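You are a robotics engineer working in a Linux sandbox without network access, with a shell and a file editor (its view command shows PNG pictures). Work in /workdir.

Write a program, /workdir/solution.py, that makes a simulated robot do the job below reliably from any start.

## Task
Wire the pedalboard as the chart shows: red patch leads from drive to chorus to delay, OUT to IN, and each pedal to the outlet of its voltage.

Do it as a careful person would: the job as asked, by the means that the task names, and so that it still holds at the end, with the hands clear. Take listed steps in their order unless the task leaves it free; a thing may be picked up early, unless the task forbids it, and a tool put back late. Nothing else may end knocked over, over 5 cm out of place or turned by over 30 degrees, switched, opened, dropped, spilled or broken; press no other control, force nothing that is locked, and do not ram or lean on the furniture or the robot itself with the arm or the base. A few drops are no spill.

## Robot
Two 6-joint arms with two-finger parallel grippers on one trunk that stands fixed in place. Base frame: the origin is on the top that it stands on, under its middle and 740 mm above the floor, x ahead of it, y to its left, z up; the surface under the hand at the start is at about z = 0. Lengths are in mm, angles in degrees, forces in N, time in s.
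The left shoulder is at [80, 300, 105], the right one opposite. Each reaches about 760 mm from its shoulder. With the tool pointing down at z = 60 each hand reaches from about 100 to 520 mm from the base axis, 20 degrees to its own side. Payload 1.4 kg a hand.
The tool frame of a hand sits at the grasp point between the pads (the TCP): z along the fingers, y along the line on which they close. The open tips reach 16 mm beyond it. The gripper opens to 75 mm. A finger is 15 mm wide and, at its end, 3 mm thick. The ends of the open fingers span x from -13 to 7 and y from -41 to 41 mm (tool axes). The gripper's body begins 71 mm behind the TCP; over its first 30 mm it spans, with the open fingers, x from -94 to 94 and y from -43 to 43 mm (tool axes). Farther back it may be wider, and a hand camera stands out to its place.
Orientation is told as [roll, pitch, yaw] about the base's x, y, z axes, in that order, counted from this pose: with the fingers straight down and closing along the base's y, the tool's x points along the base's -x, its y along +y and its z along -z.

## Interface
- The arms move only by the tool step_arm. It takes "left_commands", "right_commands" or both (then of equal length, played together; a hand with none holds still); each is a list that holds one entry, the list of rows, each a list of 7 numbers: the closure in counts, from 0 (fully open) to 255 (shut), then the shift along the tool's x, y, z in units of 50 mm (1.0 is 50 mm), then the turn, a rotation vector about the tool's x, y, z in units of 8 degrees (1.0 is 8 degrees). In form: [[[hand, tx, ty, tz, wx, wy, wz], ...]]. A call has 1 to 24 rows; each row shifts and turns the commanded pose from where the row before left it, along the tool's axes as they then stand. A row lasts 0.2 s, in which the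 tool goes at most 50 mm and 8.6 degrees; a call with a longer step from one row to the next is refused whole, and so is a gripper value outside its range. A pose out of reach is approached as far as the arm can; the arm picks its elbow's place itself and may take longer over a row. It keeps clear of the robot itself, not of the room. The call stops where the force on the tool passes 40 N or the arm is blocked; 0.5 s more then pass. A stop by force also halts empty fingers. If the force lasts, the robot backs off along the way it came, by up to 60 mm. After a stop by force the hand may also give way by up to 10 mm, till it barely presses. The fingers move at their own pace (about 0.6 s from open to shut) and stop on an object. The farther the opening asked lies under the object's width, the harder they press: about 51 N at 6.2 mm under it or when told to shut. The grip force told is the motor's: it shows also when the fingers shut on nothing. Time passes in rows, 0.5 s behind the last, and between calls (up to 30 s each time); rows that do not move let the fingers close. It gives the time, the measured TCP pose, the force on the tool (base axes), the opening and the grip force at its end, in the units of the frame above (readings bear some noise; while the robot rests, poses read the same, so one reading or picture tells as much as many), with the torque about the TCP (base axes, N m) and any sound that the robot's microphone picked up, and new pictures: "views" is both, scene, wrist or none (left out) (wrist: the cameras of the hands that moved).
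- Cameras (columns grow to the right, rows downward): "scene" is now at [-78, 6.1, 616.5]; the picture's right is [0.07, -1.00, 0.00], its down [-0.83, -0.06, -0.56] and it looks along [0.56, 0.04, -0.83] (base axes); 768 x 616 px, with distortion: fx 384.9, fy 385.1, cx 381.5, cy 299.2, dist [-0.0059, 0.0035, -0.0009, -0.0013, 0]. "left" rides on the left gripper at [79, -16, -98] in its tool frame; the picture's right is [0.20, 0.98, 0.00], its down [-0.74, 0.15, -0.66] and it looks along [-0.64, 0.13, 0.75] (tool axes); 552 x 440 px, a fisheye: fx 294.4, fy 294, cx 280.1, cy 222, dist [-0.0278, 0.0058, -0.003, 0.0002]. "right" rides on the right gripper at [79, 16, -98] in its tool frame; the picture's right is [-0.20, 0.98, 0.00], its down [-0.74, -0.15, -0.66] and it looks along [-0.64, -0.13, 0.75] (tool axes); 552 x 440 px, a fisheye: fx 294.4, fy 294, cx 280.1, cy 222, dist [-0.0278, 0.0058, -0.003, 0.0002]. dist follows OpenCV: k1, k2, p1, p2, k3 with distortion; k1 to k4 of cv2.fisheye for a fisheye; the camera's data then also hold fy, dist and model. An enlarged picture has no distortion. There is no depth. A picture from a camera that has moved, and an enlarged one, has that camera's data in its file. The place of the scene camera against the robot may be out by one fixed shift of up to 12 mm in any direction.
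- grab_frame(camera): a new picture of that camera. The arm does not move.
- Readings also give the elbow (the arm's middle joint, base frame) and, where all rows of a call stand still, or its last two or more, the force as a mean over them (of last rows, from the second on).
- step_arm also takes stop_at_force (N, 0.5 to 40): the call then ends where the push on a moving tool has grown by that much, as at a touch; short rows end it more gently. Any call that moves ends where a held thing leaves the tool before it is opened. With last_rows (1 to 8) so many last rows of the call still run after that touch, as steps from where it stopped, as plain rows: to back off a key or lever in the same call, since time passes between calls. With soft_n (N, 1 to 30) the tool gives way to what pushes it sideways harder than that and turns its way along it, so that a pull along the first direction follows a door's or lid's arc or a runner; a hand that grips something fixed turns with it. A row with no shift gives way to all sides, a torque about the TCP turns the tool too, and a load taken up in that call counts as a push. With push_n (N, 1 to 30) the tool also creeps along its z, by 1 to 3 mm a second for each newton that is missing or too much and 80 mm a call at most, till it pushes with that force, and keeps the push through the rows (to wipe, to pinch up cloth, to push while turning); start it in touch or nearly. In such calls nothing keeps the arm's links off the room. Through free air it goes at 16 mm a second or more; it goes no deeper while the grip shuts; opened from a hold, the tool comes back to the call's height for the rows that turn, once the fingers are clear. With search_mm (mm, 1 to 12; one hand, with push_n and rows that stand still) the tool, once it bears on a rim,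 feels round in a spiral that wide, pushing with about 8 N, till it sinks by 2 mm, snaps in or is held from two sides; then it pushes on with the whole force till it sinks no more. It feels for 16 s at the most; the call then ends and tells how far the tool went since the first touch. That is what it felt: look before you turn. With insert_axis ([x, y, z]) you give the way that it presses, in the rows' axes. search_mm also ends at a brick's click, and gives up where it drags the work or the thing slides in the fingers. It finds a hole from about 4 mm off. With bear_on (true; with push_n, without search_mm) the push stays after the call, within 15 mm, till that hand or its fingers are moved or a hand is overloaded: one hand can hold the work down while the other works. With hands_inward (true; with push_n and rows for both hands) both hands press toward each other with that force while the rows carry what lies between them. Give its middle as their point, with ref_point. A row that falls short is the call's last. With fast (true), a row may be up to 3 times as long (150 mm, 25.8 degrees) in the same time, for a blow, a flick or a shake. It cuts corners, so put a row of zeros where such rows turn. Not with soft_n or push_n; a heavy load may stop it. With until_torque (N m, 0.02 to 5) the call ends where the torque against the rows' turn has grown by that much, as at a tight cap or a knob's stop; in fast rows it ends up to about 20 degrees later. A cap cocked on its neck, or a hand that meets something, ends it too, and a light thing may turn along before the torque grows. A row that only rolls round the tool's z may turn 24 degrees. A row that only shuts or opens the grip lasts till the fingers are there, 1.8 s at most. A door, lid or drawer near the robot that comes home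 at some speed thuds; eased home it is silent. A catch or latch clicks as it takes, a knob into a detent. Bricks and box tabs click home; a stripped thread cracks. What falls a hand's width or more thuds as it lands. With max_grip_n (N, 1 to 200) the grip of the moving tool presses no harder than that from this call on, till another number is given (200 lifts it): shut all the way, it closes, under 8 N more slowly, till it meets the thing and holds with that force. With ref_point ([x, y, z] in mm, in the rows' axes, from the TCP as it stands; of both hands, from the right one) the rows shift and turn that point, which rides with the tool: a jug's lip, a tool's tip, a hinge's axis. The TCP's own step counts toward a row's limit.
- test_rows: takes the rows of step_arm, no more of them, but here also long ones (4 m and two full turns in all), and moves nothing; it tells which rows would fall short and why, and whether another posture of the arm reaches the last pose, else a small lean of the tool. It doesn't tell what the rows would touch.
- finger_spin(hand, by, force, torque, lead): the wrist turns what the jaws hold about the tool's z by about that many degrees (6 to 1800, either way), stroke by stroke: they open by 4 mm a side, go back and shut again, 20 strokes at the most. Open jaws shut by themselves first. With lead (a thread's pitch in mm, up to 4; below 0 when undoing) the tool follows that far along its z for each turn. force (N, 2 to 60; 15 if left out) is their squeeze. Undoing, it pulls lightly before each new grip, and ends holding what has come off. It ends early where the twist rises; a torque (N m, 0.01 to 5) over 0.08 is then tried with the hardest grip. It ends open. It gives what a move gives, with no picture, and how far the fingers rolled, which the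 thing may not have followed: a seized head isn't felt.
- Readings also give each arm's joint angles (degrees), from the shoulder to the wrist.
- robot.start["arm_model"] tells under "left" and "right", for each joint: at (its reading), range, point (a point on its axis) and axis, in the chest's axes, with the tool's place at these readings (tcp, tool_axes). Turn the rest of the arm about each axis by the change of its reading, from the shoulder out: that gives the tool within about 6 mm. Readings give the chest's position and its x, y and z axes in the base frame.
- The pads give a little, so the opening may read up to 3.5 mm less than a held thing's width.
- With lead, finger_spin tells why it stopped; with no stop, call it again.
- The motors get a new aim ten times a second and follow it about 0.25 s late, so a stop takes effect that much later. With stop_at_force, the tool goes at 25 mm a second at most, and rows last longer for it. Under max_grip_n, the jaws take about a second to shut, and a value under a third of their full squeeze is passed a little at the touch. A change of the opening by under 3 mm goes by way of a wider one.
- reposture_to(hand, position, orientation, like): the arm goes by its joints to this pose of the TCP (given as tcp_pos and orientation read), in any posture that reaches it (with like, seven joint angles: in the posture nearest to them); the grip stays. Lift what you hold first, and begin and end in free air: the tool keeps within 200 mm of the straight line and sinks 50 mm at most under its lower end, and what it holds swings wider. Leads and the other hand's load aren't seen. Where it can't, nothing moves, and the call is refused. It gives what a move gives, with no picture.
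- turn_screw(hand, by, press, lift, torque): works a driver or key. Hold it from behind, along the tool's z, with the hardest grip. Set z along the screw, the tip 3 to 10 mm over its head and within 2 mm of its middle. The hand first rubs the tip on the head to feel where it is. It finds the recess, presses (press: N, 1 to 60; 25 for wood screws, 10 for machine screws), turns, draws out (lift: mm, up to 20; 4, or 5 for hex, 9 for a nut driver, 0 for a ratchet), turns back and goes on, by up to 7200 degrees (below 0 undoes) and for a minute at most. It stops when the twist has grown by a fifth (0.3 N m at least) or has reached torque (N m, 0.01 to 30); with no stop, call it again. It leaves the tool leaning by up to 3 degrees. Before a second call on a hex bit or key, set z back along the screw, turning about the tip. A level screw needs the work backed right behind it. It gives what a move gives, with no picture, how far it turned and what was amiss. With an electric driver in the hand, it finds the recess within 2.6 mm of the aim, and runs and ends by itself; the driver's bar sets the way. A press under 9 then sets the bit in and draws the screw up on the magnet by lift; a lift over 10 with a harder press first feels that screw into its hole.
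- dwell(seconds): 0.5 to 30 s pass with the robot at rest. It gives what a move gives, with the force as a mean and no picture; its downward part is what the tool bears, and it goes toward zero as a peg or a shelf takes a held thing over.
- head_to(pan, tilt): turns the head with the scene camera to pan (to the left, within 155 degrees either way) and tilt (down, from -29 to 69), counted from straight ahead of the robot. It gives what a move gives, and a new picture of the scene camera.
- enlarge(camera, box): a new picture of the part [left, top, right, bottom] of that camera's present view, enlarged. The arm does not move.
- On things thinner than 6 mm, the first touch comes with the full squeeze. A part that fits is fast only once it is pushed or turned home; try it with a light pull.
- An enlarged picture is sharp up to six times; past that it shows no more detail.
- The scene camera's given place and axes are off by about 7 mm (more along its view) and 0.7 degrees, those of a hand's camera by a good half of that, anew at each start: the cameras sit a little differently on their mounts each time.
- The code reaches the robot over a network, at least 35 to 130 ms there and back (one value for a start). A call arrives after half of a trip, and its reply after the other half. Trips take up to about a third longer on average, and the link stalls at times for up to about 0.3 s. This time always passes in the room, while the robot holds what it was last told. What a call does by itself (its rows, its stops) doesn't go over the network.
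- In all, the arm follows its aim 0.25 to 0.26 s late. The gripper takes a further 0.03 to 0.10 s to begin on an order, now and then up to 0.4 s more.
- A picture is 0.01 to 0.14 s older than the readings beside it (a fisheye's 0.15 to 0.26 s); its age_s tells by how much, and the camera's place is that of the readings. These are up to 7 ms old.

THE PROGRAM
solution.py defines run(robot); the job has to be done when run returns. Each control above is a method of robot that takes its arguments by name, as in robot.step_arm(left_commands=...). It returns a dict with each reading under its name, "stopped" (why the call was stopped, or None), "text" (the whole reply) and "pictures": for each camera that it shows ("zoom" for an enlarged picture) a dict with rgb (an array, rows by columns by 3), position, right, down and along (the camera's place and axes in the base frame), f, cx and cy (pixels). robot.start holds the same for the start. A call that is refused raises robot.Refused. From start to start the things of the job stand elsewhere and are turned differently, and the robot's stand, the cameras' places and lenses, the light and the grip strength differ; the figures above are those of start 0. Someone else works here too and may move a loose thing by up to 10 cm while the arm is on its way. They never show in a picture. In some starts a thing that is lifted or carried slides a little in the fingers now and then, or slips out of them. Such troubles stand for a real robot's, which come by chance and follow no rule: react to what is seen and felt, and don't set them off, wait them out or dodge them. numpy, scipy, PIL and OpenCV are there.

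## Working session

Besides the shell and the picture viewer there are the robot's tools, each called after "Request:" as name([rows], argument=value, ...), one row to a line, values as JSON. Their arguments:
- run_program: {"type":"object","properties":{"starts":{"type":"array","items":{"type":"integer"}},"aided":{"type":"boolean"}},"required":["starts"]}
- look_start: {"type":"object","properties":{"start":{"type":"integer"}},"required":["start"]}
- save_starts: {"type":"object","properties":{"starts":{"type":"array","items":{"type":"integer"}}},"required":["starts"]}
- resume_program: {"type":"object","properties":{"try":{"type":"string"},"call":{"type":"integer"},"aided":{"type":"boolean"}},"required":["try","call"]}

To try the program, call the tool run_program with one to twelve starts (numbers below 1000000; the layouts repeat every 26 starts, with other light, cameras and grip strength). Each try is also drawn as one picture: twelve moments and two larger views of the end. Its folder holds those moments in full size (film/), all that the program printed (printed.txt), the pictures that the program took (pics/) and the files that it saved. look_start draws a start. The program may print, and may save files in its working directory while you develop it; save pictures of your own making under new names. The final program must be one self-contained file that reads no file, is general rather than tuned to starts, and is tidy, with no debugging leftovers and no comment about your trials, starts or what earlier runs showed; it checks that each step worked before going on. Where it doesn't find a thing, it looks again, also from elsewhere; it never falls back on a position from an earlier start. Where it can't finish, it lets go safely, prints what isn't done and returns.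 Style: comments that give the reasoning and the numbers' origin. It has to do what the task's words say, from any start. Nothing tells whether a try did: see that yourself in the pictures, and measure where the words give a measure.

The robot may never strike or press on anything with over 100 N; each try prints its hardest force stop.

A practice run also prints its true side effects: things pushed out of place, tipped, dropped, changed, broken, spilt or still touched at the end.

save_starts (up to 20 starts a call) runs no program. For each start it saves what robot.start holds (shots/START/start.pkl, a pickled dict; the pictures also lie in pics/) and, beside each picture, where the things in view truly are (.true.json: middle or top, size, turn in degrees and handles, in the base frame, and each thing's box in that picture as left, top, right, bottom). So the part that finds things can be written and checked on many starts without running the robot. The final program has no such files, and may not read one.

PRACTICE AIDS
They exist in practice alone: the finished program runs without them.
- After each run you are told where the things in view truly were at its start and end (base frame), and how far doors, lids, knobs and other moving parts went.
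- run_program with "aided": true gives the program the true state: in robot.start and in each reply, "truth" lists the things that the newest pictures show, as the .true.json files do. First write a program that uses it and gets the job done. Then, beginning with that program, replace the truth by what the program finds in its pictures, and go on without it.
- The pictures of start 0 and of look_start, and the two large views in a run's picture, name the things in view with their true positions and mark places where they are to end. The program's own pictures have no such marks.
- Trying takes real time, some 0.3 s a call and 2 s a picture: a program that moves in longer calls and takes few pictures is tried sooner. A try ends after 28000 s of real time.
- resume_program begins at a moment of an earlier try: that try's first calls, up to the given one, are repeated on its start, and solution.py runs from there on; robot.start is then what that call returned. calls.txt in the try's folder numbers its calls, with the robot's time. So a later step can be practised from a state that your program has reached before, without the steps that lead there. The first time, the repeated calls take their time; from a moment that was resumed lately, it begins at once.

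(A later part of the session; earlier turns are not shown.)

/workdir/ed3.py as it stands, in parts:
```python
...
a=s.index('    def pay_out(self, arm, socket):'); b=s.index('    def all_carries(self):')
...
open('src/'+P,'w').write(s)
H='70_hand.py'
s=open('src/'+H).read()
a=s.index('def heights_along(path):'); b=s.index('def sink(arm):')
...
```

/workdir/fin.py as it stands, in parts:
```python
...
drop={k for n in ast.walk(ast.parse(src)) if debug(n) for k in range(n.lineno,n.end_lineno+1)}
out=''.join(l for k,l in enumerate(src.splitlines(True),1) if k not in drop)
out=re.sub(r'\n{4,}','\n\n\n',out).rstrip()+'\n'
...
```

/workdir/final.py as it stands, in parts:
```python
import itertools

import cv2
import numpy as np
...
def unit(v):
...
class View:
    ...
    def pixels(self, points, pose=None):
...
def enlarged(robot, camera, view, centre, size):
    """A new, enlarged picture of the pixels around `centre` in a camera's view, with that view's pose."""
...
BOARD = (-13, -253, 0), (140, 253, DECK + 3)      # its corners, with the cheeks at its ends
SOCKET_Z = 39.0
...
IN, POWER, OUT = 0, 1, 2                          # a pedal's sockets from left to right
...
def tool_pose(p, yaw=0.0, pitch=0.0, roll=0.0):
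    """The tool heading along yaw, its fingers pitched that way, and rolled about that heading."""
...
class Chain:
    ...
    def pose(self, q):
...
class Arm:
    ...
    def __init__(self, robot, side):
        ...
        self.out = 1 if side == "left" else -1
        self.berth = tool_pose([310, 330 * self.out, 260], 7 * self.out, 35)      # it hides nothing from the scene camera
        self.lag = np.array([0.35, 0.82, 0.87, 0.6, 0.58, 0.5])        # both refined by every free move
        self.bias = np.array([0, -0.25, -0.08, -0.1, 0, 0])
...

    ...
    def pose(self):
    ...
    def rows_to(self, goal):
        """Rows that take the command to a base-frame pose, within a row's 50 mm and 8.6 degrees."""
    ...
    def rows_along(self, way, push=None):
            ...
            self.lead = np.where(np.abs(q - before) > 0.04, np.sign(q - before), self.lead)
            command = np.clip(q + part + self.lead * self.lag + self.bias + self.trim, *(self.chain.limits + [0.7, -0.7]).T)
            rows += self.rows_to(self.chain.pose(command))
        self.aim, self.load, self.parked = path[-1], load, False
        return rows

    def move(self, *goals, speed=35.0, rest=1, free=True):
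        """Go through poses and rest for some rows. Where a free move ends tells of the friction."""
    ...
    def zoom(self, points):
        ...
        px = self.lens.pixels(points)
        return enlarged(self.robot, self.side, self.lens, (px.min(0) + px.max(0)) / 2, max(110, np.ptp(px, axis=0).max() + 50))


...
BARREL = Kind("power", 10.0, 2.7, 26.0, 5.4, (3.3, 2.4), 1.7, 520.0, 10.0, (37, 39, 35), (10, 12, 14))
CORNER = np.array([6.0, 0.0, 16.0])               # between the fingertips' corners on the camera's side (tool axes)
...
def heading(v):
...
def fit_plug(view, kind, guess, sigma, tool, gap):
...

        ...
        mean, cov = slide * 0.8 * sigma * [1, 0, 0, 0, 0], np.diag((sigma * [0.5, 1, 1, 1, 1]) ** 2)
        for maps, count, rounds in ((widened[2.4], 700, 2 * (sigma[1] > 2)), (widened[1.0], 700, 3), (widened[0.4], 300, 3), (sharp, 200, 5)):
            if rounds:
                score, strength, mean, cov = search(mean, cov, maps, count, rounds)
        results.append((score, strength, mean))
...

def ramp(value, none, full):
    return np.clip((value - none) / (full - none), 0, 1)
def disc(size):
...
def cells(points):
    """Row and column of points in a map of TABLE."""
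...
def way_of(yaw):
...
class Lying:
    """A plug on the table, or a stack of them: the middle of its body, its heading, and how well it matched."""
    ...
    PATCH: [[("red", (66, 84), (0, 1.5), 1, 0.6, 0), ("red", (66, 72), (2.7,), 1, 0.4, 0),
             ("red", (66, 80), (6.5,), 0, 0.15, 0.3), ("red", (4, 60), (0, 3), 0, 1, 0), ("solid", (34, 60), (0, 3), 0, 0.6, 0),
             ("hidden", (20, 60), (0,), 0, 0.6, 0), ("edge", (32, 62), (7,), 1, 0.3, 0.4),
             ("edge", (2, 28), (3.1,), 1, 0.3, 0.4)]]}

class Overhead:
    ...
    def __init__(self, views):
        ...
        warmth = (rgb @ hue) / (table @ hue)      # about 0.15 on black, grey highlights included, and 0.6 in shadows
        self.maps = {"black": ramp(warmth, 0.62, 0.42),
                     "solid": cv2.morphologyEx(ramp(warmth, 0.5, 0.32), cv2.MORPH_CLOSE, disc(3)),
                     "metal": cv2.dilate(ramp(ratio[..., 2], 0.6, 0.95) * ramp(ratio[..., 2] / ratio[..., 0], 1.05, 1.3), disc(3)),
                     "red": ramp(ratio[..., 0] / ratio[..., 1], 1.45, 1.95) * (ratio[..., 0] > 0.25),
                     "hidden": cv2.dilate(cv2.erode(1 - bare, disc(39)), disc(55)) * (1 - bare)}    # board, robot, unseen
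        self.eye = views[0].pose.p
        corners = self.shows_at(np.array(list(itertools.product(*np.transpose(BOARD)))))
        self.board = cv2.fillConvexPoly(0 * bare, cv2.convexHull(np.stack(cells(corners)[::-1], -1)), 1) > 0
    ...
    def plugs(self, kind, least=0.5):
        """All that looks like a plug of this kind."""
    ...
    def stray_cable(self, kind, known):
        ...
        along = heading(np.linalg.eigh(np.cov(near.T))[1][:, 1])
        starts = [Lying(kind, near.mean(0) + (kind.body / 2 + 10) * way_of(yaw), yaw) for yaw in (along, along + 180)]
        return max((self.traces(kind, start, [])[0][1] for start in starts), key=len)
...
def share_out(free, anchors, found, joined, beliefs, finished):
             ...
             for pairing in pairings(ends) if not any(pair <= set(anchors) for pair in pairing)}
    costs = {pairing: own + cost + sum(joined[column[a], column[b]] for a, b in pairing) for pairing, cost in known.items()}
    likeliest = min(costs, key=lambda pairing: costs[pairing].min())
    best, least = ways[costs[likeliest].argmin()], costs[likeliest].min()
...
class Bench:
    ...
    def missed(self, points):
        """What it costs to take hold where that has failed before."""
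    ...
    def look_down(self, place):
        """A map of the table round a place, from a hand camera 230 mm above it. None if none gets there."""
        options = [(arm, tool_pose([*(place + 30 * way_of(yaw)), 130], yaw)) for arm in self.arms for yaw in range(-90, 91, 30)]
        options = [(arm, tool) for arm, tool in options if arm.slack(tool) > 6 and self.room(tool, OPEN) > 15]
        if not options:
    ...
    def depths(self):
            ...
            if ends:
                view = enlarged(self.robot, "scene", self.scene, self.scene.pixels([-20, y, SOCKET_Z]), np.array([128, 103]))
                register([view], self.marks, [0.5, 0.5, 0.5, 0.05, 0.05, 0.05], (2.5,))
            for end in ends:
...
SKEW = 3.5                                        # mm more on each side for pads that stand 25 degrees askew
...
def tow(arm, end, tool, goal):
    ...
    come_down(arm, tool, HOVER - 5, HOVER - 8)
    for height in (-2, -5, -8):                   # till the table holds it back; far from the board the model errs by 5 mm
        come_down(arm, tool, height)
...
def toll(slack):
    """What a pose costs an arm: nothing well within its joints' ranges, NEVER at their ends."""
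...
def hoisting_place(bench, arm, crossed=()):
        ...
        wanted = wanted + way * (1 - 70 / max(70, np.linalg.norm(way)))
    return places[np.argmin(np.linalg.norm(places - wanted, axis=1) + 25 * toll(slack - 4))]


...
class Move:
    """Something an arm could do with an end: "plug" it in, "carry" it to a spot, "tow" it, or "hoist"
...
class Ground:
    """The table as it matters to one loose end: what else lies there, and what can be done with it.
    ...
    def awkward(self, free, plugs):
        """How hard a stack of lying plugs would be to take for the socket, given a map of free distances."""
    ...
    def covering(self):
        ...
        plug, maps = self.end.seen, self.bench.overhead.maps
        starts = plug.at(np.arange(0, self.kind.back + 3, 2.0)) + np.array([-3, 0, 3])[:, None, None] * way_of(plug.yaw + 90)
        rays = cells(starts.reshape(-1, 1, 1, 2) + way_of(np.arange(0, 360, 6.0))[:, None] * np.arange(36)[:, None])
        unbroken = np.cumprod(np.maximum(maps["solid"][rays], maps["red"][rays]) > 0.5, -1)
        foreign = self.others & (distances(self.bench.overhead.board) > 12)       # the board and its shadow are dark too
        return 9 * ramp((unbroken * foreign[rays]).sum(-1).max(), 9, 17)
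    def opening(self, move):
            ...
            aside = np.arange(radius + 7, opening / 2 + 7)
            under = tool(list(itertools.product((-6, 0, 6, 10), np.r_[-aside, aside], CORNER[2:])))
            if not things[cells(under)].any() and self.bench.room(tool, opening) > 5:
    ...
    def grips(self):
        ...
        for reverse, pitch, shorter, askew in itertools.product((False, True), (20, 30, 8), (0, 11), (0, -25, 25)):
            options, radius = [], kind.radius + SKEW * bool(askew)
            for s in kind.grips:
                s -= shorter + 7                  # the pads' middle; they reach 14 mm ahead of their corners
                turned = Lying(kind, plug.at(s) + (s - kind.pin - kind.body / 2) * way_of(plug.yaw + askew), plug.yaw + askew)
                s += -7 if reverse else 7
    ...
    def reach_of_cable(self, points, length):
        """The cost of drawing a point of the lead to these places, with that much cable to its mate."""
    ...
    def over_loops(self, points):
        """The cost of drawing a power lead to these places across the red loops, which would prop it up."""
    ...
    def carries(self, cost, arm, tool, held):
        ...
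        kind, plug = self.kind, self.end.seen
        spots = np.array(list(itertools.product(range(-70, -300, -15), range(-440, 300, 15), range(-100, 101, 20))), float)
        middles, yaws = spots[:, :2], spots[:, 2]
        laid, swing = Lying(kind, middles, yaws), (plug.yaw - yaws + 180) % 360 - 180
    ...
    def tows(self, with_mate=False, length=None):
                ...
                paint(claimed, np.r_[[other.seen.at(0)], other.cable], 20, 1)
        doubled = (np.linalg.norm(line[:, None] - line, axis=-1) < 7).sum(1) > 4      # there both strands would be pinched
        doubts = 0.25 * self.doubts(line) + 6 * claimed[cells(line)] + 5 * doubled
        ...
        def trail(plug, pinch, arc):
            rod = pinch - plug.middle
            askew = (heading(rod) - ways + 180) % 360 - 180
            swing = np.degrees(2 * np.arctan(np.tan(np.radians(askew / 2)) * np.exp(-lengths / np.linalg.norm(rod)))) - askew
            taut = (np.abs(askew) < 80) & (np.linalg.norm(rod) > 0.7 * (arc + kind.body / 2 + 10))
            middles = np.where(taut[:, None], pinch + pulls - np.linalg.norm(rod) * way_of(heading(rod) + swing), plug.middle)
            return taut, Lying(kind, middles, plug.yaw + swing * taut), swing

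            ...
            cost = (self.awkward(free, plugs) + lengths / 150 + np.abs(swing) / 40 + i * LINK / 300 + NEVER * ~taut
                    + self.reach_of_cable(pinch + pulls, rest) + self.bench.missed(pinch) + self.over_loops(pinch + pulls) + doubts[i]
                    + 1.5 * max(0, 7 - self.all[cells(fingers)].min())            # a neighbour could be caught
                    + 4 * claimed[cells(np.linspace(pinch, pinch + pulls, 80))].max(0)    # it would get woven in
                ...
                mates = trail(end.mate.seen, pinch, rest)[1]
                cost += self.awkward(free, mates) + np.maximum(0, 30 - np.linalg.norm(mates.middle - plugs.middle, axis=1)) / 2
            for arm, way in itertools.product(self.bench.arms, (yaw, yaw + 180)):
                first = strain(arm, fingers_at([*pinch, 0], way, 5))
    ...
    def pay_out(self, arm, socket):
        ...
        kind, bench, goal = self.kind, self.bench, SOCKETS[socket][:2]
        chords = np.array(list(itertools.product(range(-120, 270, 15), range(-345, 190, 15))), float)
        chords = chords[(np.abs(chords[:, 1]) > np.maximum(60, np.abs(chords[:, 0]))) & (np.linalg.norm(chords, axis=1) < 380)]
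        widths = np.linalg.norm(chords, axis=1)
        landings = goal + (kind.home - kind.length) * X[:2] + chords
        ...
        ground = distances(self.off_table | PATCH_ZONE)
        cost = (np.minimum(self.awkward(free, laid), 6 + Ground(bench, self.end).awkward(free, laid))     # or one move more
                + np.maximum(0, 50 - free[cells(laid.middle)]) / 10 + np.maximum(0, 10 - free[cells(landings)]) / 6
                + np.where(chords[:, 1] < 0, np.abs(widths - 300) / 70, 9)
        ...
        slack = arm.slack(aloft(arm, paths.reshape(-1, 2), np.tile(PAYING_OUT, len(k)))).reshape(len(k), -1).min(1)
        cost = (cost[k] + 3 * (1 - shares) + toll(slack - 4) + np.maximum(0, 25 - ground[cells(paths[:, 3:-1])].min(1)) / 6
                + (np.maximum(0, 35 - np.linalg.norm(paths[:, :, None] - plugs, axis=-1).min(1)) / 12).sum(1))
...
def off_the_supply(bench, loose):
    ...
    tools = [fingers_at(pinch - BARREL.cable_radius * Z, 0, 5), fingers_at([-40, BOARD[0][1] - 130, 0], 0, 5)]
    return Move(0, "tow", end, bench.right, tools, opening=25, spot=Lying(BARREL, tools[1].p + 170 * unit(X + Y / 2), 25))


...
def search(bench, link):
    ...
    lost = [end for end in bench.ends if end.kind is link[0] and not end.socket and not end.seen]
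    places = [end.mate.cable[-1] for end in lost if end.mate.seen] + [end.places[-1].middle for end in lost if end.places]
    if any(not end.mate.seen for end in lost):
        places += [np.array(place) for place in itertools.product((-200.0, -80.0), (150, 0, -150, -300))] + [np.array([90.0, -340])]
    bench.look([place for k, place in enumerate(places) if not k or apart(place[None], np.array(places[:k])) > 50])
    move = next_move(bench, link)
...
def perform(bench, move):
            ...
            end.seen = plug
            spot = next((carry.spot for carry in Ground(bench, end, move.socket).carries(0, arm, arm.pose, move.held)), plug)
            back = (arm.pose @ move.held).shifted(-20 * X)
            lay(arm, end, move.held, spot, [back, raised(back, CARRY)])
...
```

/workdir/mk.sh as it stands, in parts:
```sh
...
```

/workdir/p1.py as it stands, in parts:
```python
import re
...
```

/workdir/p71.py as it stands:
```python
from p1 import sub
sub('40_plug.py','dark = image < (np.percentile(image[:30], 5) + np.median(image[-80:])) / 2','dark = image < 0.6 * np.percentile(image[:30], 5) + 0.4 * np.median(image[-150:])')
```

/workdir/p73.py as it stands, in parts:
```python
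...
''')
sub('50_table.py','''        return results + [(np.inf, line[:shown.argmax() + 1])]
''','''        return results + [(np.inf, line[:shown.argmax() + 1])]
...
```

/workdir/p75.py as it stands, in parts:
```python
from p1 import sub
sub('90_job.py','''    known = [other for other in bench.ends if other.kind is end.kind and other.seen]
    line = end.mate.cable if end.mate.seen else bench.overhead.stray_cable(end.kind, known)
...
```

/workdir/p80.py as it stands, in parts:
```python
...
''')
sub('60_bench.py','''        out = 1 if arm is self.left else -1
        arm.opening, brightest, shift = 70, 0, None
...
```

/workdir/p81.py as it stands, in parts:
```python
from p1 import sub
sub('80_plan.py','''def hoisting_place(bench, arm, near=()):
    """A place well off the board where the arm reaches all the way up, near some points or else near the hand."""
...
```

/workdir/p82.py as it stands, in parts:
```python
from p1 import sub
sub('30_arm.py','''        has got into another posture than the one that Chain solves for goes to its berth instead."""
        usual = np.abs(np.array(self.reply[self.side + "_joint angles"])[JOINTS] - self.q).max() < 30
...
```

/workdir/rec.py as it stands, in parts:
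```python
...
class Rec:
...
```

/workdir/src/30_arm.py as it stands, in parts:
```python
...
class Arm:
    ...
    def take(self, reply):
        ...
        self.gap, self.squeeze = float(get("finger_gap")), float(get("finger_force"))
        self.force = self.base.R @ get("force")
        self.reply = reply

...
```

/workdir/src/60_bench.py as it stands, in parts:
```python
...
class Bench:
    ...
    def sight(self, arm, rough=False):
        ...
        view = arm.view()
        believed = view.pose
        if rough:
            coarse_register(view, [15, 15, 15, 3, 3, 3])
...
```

```bash
cd /workdir && cat > p83.py <<'E'
from p1 import sub
sub('10_view.py','''import itertools

import cv2''','''"""Wires the pedalboard: red patch leads from drive to chorus to delay, OUT to IN, and a power lead
from each pedal to the supply's outlet of its voltage.

The job is a loop of looking and moving. Each look finds the board and all loose plugs afresh, and
traces their cables to tell which two belong to one lead. Then the move with the least risk is made:
a plug goes into its socket, or is first carried or towed to where it can be taken. The leads lie
across one another, so a power lead is hoisted till it hangs free, and is laid down anew. The arms'
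readings are centimetres off at the fingertips, so the hand cameras steer each grasp and insertion.

Lengths are in mm, angles in degrees and forces in N.
"""
import itertools

import cv2''')
sub('30_arm.py','''        self.berth = tool_pose([310, 330 * self.out, 260], 7 * self.out, 35)      # it hides nothing from the scene camera
''','''        self.berth = tool_pose([310, 330 * self.out, 260], 7 * self.out, 35)      # out of the scene camera's way
''')
sub('30_arm.py','''            command = np.clip(q + part + self.lead * self.lag + self.bias + self.trim, *(self.chain.limits + [0.7, -0.7]).T)
            rows += self.rows_to(self.chain.pose(command))
''','''            command = q + part + self.lead * self.lag + self.bias + self.trim
            rows += self.rows_to(self.chain.pose(np.clip(command, *(self.chain.limits + [0.7, -0.7]).T)))
''')
sub('30_arm.py','''        return enlarged(self.robot, self.side, self.lens, (px.min(0) + px.max(0)) / 2, max(110, np.ptp(px, axis=0).max() + 50))
''','''        size = max(110, np.ptp(px, axis=0).max() + 50)
        return enlarged(self.robot, self.side, self.lens, (px.min(0) + px.max(0)) / 2, size)
''')
sub('40_plug.py','''        for maps, count, rounds in ((widened[2.4], 700, 2 * (sigma[1] > 2)), (widened[1.0], 700, 3), (widened[0.4], 300, 3), (sharp, 200, 5)):
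''','''        for maps, count, rounds in ((widened[2.4], 700, 2 * (sigma[1] > 2)), (widened[1.0], 700, 3),
                                    (widened[0.4], 300, 3), (sharp, 200, 5)):
''')
sub('50_table.py','''             ("red", (66, 80), (6.5,), 0, 0.15, 0.3), ("red", (4, 60), (0, 3), 0, 1, 0), ("solid", (34, 60), (0, 3), 0, 0.6, 0),
             ("hidden", (20, 60), (0,), 0, 0.6, 0), ("edge", (32, 62), (7,), 1, 0.3, 0.4),
             ("edge", (2, 28), (3.1,), 1, 0.3, 0.4)]]}''','''             ("red", (66, 80), (6.5,), 0, 0.15, 0.3), ("red", (4, 60), (0, 3), 0, 1, 0),
             ("solid", (34, 60), (0, 3), 0, 0.6, 0), ("hidden", (20, 60), (0,), 0, 0.6, 0),
             ("edge", (32, 62), (7,), 1, 0.3, 0.4), ("edge", (2, 28), (3.1,), 1, 0.3, 0.4)]]}''')
sub('50_table.py','''        self.maps = {"black"''','''        shiny = ramp(ratio[..., 2], 0.6, 0.95) * ramp(ratio[..., 2] / ratio[..., 0], 1.05, 1.3)
        bulky = cv2.dilate(cv2.erode(1 - bare, disc(39)), disc(55))       # the board, the robot, and what isn't seen
        self.maps = {"black"''')
sub('50_table.py','''cv2.dilate(ramp(ratio[..., 2], 0.6, 0.95) * ramp(ratio[..., 2] / ratio[..., 0], 1.05, 1.3), disc(3)),''','''cv2.dilate(shiny, disc(3)),''')
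sub('50_table.py','''"hidden": cv2.dilate(cv2.erode(1 - bare, disc(39)), disc(55)) * (1 - bare)}    # board, robot, unseen''','''"hidden": bulky * (1 - bare)}''')
sub('50_table.py','''for a, b in pairing) for pairing, cost in known.items()}''','''for a, b in pairing)
             for pairing, cost in known.items()}''')
sub('60_bench.py','''130], yaw)) for arm in self.arms for yaw''','''130], yaw))
                   for arm in self.arms for yaw''')
sub('60_bench.py','''                view = enlarged(self.robot, "scene", self.scene, self.scene.pixels([-20, y, SOCKET_Z]), np.array([128, 103]))
''','''                centre = self.scene.pixels([-20, y, SOCKET_Z])
                view = enlarged(self.robot, "scene", self.scene, centre, np.array([128, 103]))
''')
sub('70_hand.py','''# till the table holds it back; far from the board the model errs by 5 mm''','''# till the table holds it back: far out, the model errs by 5 mm''')
sub('80_plan.py','''        starts = plug.at(np.arange(0, self.kind.back + 3, 2.0)) + np.array([-3, 0, 3])[:, None, None] * way_of(plug.yaw + 90)
''','''        axis = plug.at(np.arange(0, self.kind.back + 3, 2.0))
        starts = axis + np.array([-3, 0, 3])[:, None, None] * way_of(plug.yaw + 90)
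''')
sub('80_plan.py','''> 12)       # the board and its shadow are dark too''','''> 12)       # the board and its shadow are dark''')
sub('80_plan.py','''            options, radius = [], kind.radius + SKEW * bool(askew)''','''            options, radius, yaw = [], kind.radius + SKEW * bool(askew), plug.yaw + askew''')
sub('80_plan.py','''way_of(plug.yaw + askew), plug.yaw + askew)''','''way_of(yaw), yaw)''')
sub('80_plan.py','''        spots = np.array(list(itertools.product(range(-70, -300, -15), range(-440, 300, 15), range(-100, 101, 20))), float)
''','''        spots = combinations(range(-70, -300, -15), range(-440, 300, 15), range(-100, 101, 20))
''')
sub('80_plan.py','''        chords = np.array(list(itertools.product(range(-120, 270, 15), range(-345, 190, 15))), float)
        chords = chords[(np.abs(chords[:, 1]) > np.maximum(60, np.abs(chords[:, 0]))) & (np.linalg.norm(chords, axis=1) < 380)]
''','''        chords = combinations(range(-120, 270, 15), range(-345, 190, 15))
        sideways = np.abs(chords[:, 1]) > np.maximum(60, np.abs(chords[:, 0]))
        chords = chords[sideways & (np.linalg.norm(chords, axis=1) < 380)]
''')
sub('80_plan.py','''tool(list(itertools.product((-6, 0, 6, 10), np.r_[-aside, aside], CORNER[2:])))''','''tool(combinations((-6, 0, 6, 10), np.r_[-aside, aside], CORNER[2:]))''')
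sub('50_table.py','''np.array(list(itertools.product(*np.transpose(BOARD))))''','''combinations(*np.transpose(BOARD))''')
sub('50_table.py','''def ramp(value''','''def combinations(*values):
    """A row for each way to take one number from each list."""
    return np.array(list(itertools.product(*values)), float)


def ramp(value''')
sub('80_plan.py','''> 4      # there both strands would be pinched''','''> 4      # both strands would be pinched''')
sub('80_plan.py','''            rod = pinch - plug.middle
            askew = (heading(rod) - ways + 180) % 360 - 180
            swing = np.degrees(2 * np.arctan(np.tan(np.radians(askew / 2)) * np.exp(-lengths / np.linalg.norm(rod)))) - askew
            taut = (np.abs(askew) < 80) & (np.linalg.norm(rod) > 0.7 * (arc + kind.body / 2 + 10))
            middles = np.where(taut[:, None], pinch + pulls - np.linalg.norm(rod) * way_of(heading(rod) + swing), plug.middle)
''','''            rod, lead = np.linalg.norm(pinch - plug.middle), heading(pinch - plug.middle)
            askew = (lead - ways + 180) % 360 - 180
            swing = np.degrees(2 * np.arctan(np.tan(np.radians(askew / 2)) * np.exp(-lengths / rod))) - askew
            taut = (np.abs(askew) < 80) & (rod > 0.7 * (arc + kind.body / 2 + 10))
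            middles = np.where(taut[:, None], pinch + pulls - rod * way_of(lead + swing), plug.middle)
''')
sub('80_plan.py','''                    + self.reach_of_cable(pinch + pulls, rest) + self.bench.missed(pinch) + self.over_loops(pinch + pulls) + doubts[i]
''','''                    + self.reach_of_cable(pinch + pulls, rest) + self.over_loops(pinch + pulls)
                    + self.bench.missed(pinch) + doubts[i]
''')
sub('80_plan.py','''                cost += self.awkward(free, mates) + np.maximum(0, 30 - np.linalg.norm(mates.middle - plugs.middle, axis=1)) / 2
''','''                between = np.linalg.norm(mates.middle - plugs.middle, axis=1)
                cost += self.awkward(free, mates) + np.maximum(0, 30 - between) / 2
''')
sub('80_plan.py','''        cost = (np.minimum(self.awkward(free, laid), 6 + Ground(bench, self.end).awkward(free, laid))     # or one move more
''','''        handed_over = 6 + Ground(bench, self.end).awkward(free, laid)     # any arm may take it, with one move more
        cost = (np.minimum(self.awkward(free, laid), handed_over)
''')
sub('80_plan.py','''toll(slack - 4) + np.maximum(0, 25 - ground[cells(paths[:, 3:-1])].min(1)) / 6''','''toll(slack - 4)
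                + np.maximum(0, 25 - ground[cells(paths[:, 3:-1])].min(1)) / 6''')
sub('90_job.py','''    return Move(0, "tow", end, bench.right, tools, opening=25, spot=Lying(BARREL, tools[1].p + 170 * unit(X + Y / 2), 25))
''','''    spot = Lying(BARREL, tools[1].p + 170 * unit(X + Y / 2), 25)
    return Move(0, "tow", end, bench.right, tools, opening=25, spot=spot)
''')
sub('90_job.py','''if end.mate.seen] + [end.places[-1].middle for end in lost if end.places]''','''if end.mate.seen]
    places += [end.places[-1].middle for end in lost if end.places]''')
sub('90_job.py','''    if any(not end.mate.seen for end in lost):
        places += [np.array(place) for place in itertools.product((-200.0, -80.0), (150, 0, -150, -300))] + [np.array([90.0, -340])]
''','''    if any(not end.mate.seen for end in lost):    # all over the table, in front of the board and beside it
        places += [*combinations((-200, -80), (150, 0, -150, -300)), np.array([90.0, -340])]
''')
sub('90_job.py','''            spot = next((carry.spot for carry in Ground(bench, end, move.socket).carries(0, arm, arm.pose, move.held)), plug)
''','''            carries = Ground(bench, end, move.socket).carries(0, arm, arm.pose, move.held)
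            spot = next((carry.spot for carry in carries), plug)
''')
E
PYTHONPATH=. python p83.py && python fin.py && awk 'length>120 {print FILENAME":"FNR": "length": "$0}' final.py; python t80.py | head -5
python - <<'E'
# unused names check
import ast,re
src=open('/workdir/final.py').read(); t=ast.parse(src)
names=[n.name for n in ast.walk(t) if isinstance(n,(ast.FunctionDef,ast.ClassDef))]+[x.id for n in t.body if isinstance(n,ast.Assign) for tg in n.targets for x in ast.walk(tg) if isinstance(x,ast.Name)]
print([n for n in names if len(re.findall(r'\b'+n+r'\b',src))<2])
for f in ast.walk(t):
    if isinstance(f,ast.FunctionDef):
        st={n.id for n in ast.walk(f) if isinstance(n,ast.Name) and isinstance(n.ctx,ast.Store)}|{a.arg for a in f.args.args}
        ld={n.id for n in ast.walk(f) if isinstance(n,ast.Name) and isinstance(n.ctx,ast.Load)}
        u=st-ld-{'_','self'}
        if u: print(f.name,u)
at={n.attr for n in ast.walk(t) if isinstance(n,ast.Attribute) and isinstance(n.ctx,ast.Store)}-{n.attr for n in ast.walk(t) if isinstance(n,ast.Attribute) and isinstance(n.ctx,ast.Load)}
print(at)
E
```

```text
2399 lines; longest 120 ; over 120: 0
037/277 44 ('hoist', 8, [-100.0, 31.0], 75, 'r', 1.2, ('supply', 0), ([125.0, -401.0], -16), '') cross [-116. -138.] place [-115.  -65.] rad 127 61
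037/277 104 ('hoist', 6, [-165.0, -32.0], 91, 'r', 2.0, ('supply', 2), ([124.0, -447.0], -9), '') cross [-141. -245.] place [-130. -155.] rad 45 84
037/272 44 ('hoist', 8, [-93.0, 37.0], 83, 'r', 1.4, ('supply', 0), ([56.0, -465.0], -38), '') cross [-129. -149.] place [-115.  -80.] rad 169 80
037/272 103 ('hoist', 5, [-137.0, -56.0], 82, 'r', 1.6, ('supply', 2), ([23.0, -481.0], -29), '') cross [-119. -239.] place [-130. -170.] rad 94 78
037/276 44 ('hoist', 6, [-173.0, 29.0], 102, 'r', 1.3, ('supply', 0), ([52.0, -411.0], -26), '') cross [-117. -200.] place [-115. -125.] rad 77 68
['__matmul__', '__call__']
sight {'believed'}
{'force'}
```

```bash
cd /workdir && sed -i 's/\([^.]\)combinations(/\1mesh(/g' src/*.py && grep -n "combinations\|mesh(" src/*.py | cut -c1-150 && cat > p84.py <<'E'
from p1 import sub
sub('60_bench.py','''        believed = view.pose
''','''        believed = view.pose  #DEV
''')
sub('30_arm.py','''        self.force = self.base.R @ get("force")
''','''        self.force = self.base.R @ get("force")  #DEV
''')
E
PYTHONPATH=. python p84.py && sed -i "s/if k not in drop)/if k not in drop and '#DEV' not in l)/" fin.py && python fin.py && sh mk.sh && cp -r src src_old12
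```

```text
src/50_table.py:19:def mesh(*values):
src/50_table.py:105:        corners = self.shows_at(mesh(*np.transpose(BOARD)))
src/50_table.py:313:    finished = [pair for pair in itertools.combinations(plugged, 2) if pair[0].mate is pair[1]]
src/80_plan.py:146:            under = tool(mesh((-6, 0, 6, 10), np.r_[-aside, aside], CORNER[2:]))
src/80_plan.py:193:        spots = mesh(range(-70, -300, -15), range(-440, 300, 15), range(-100, 101, 20))
src/80_plan.py:274:        chords = mesh(range(-120, 270, 15), range(-345, 190, 15))
src/90_job.py:176:        places += [*mesh((-200, -80), (150, 0, -150, -300)), np.array([90.0, -340])]
2397 lines; longest 120 ; over 120: 0
```

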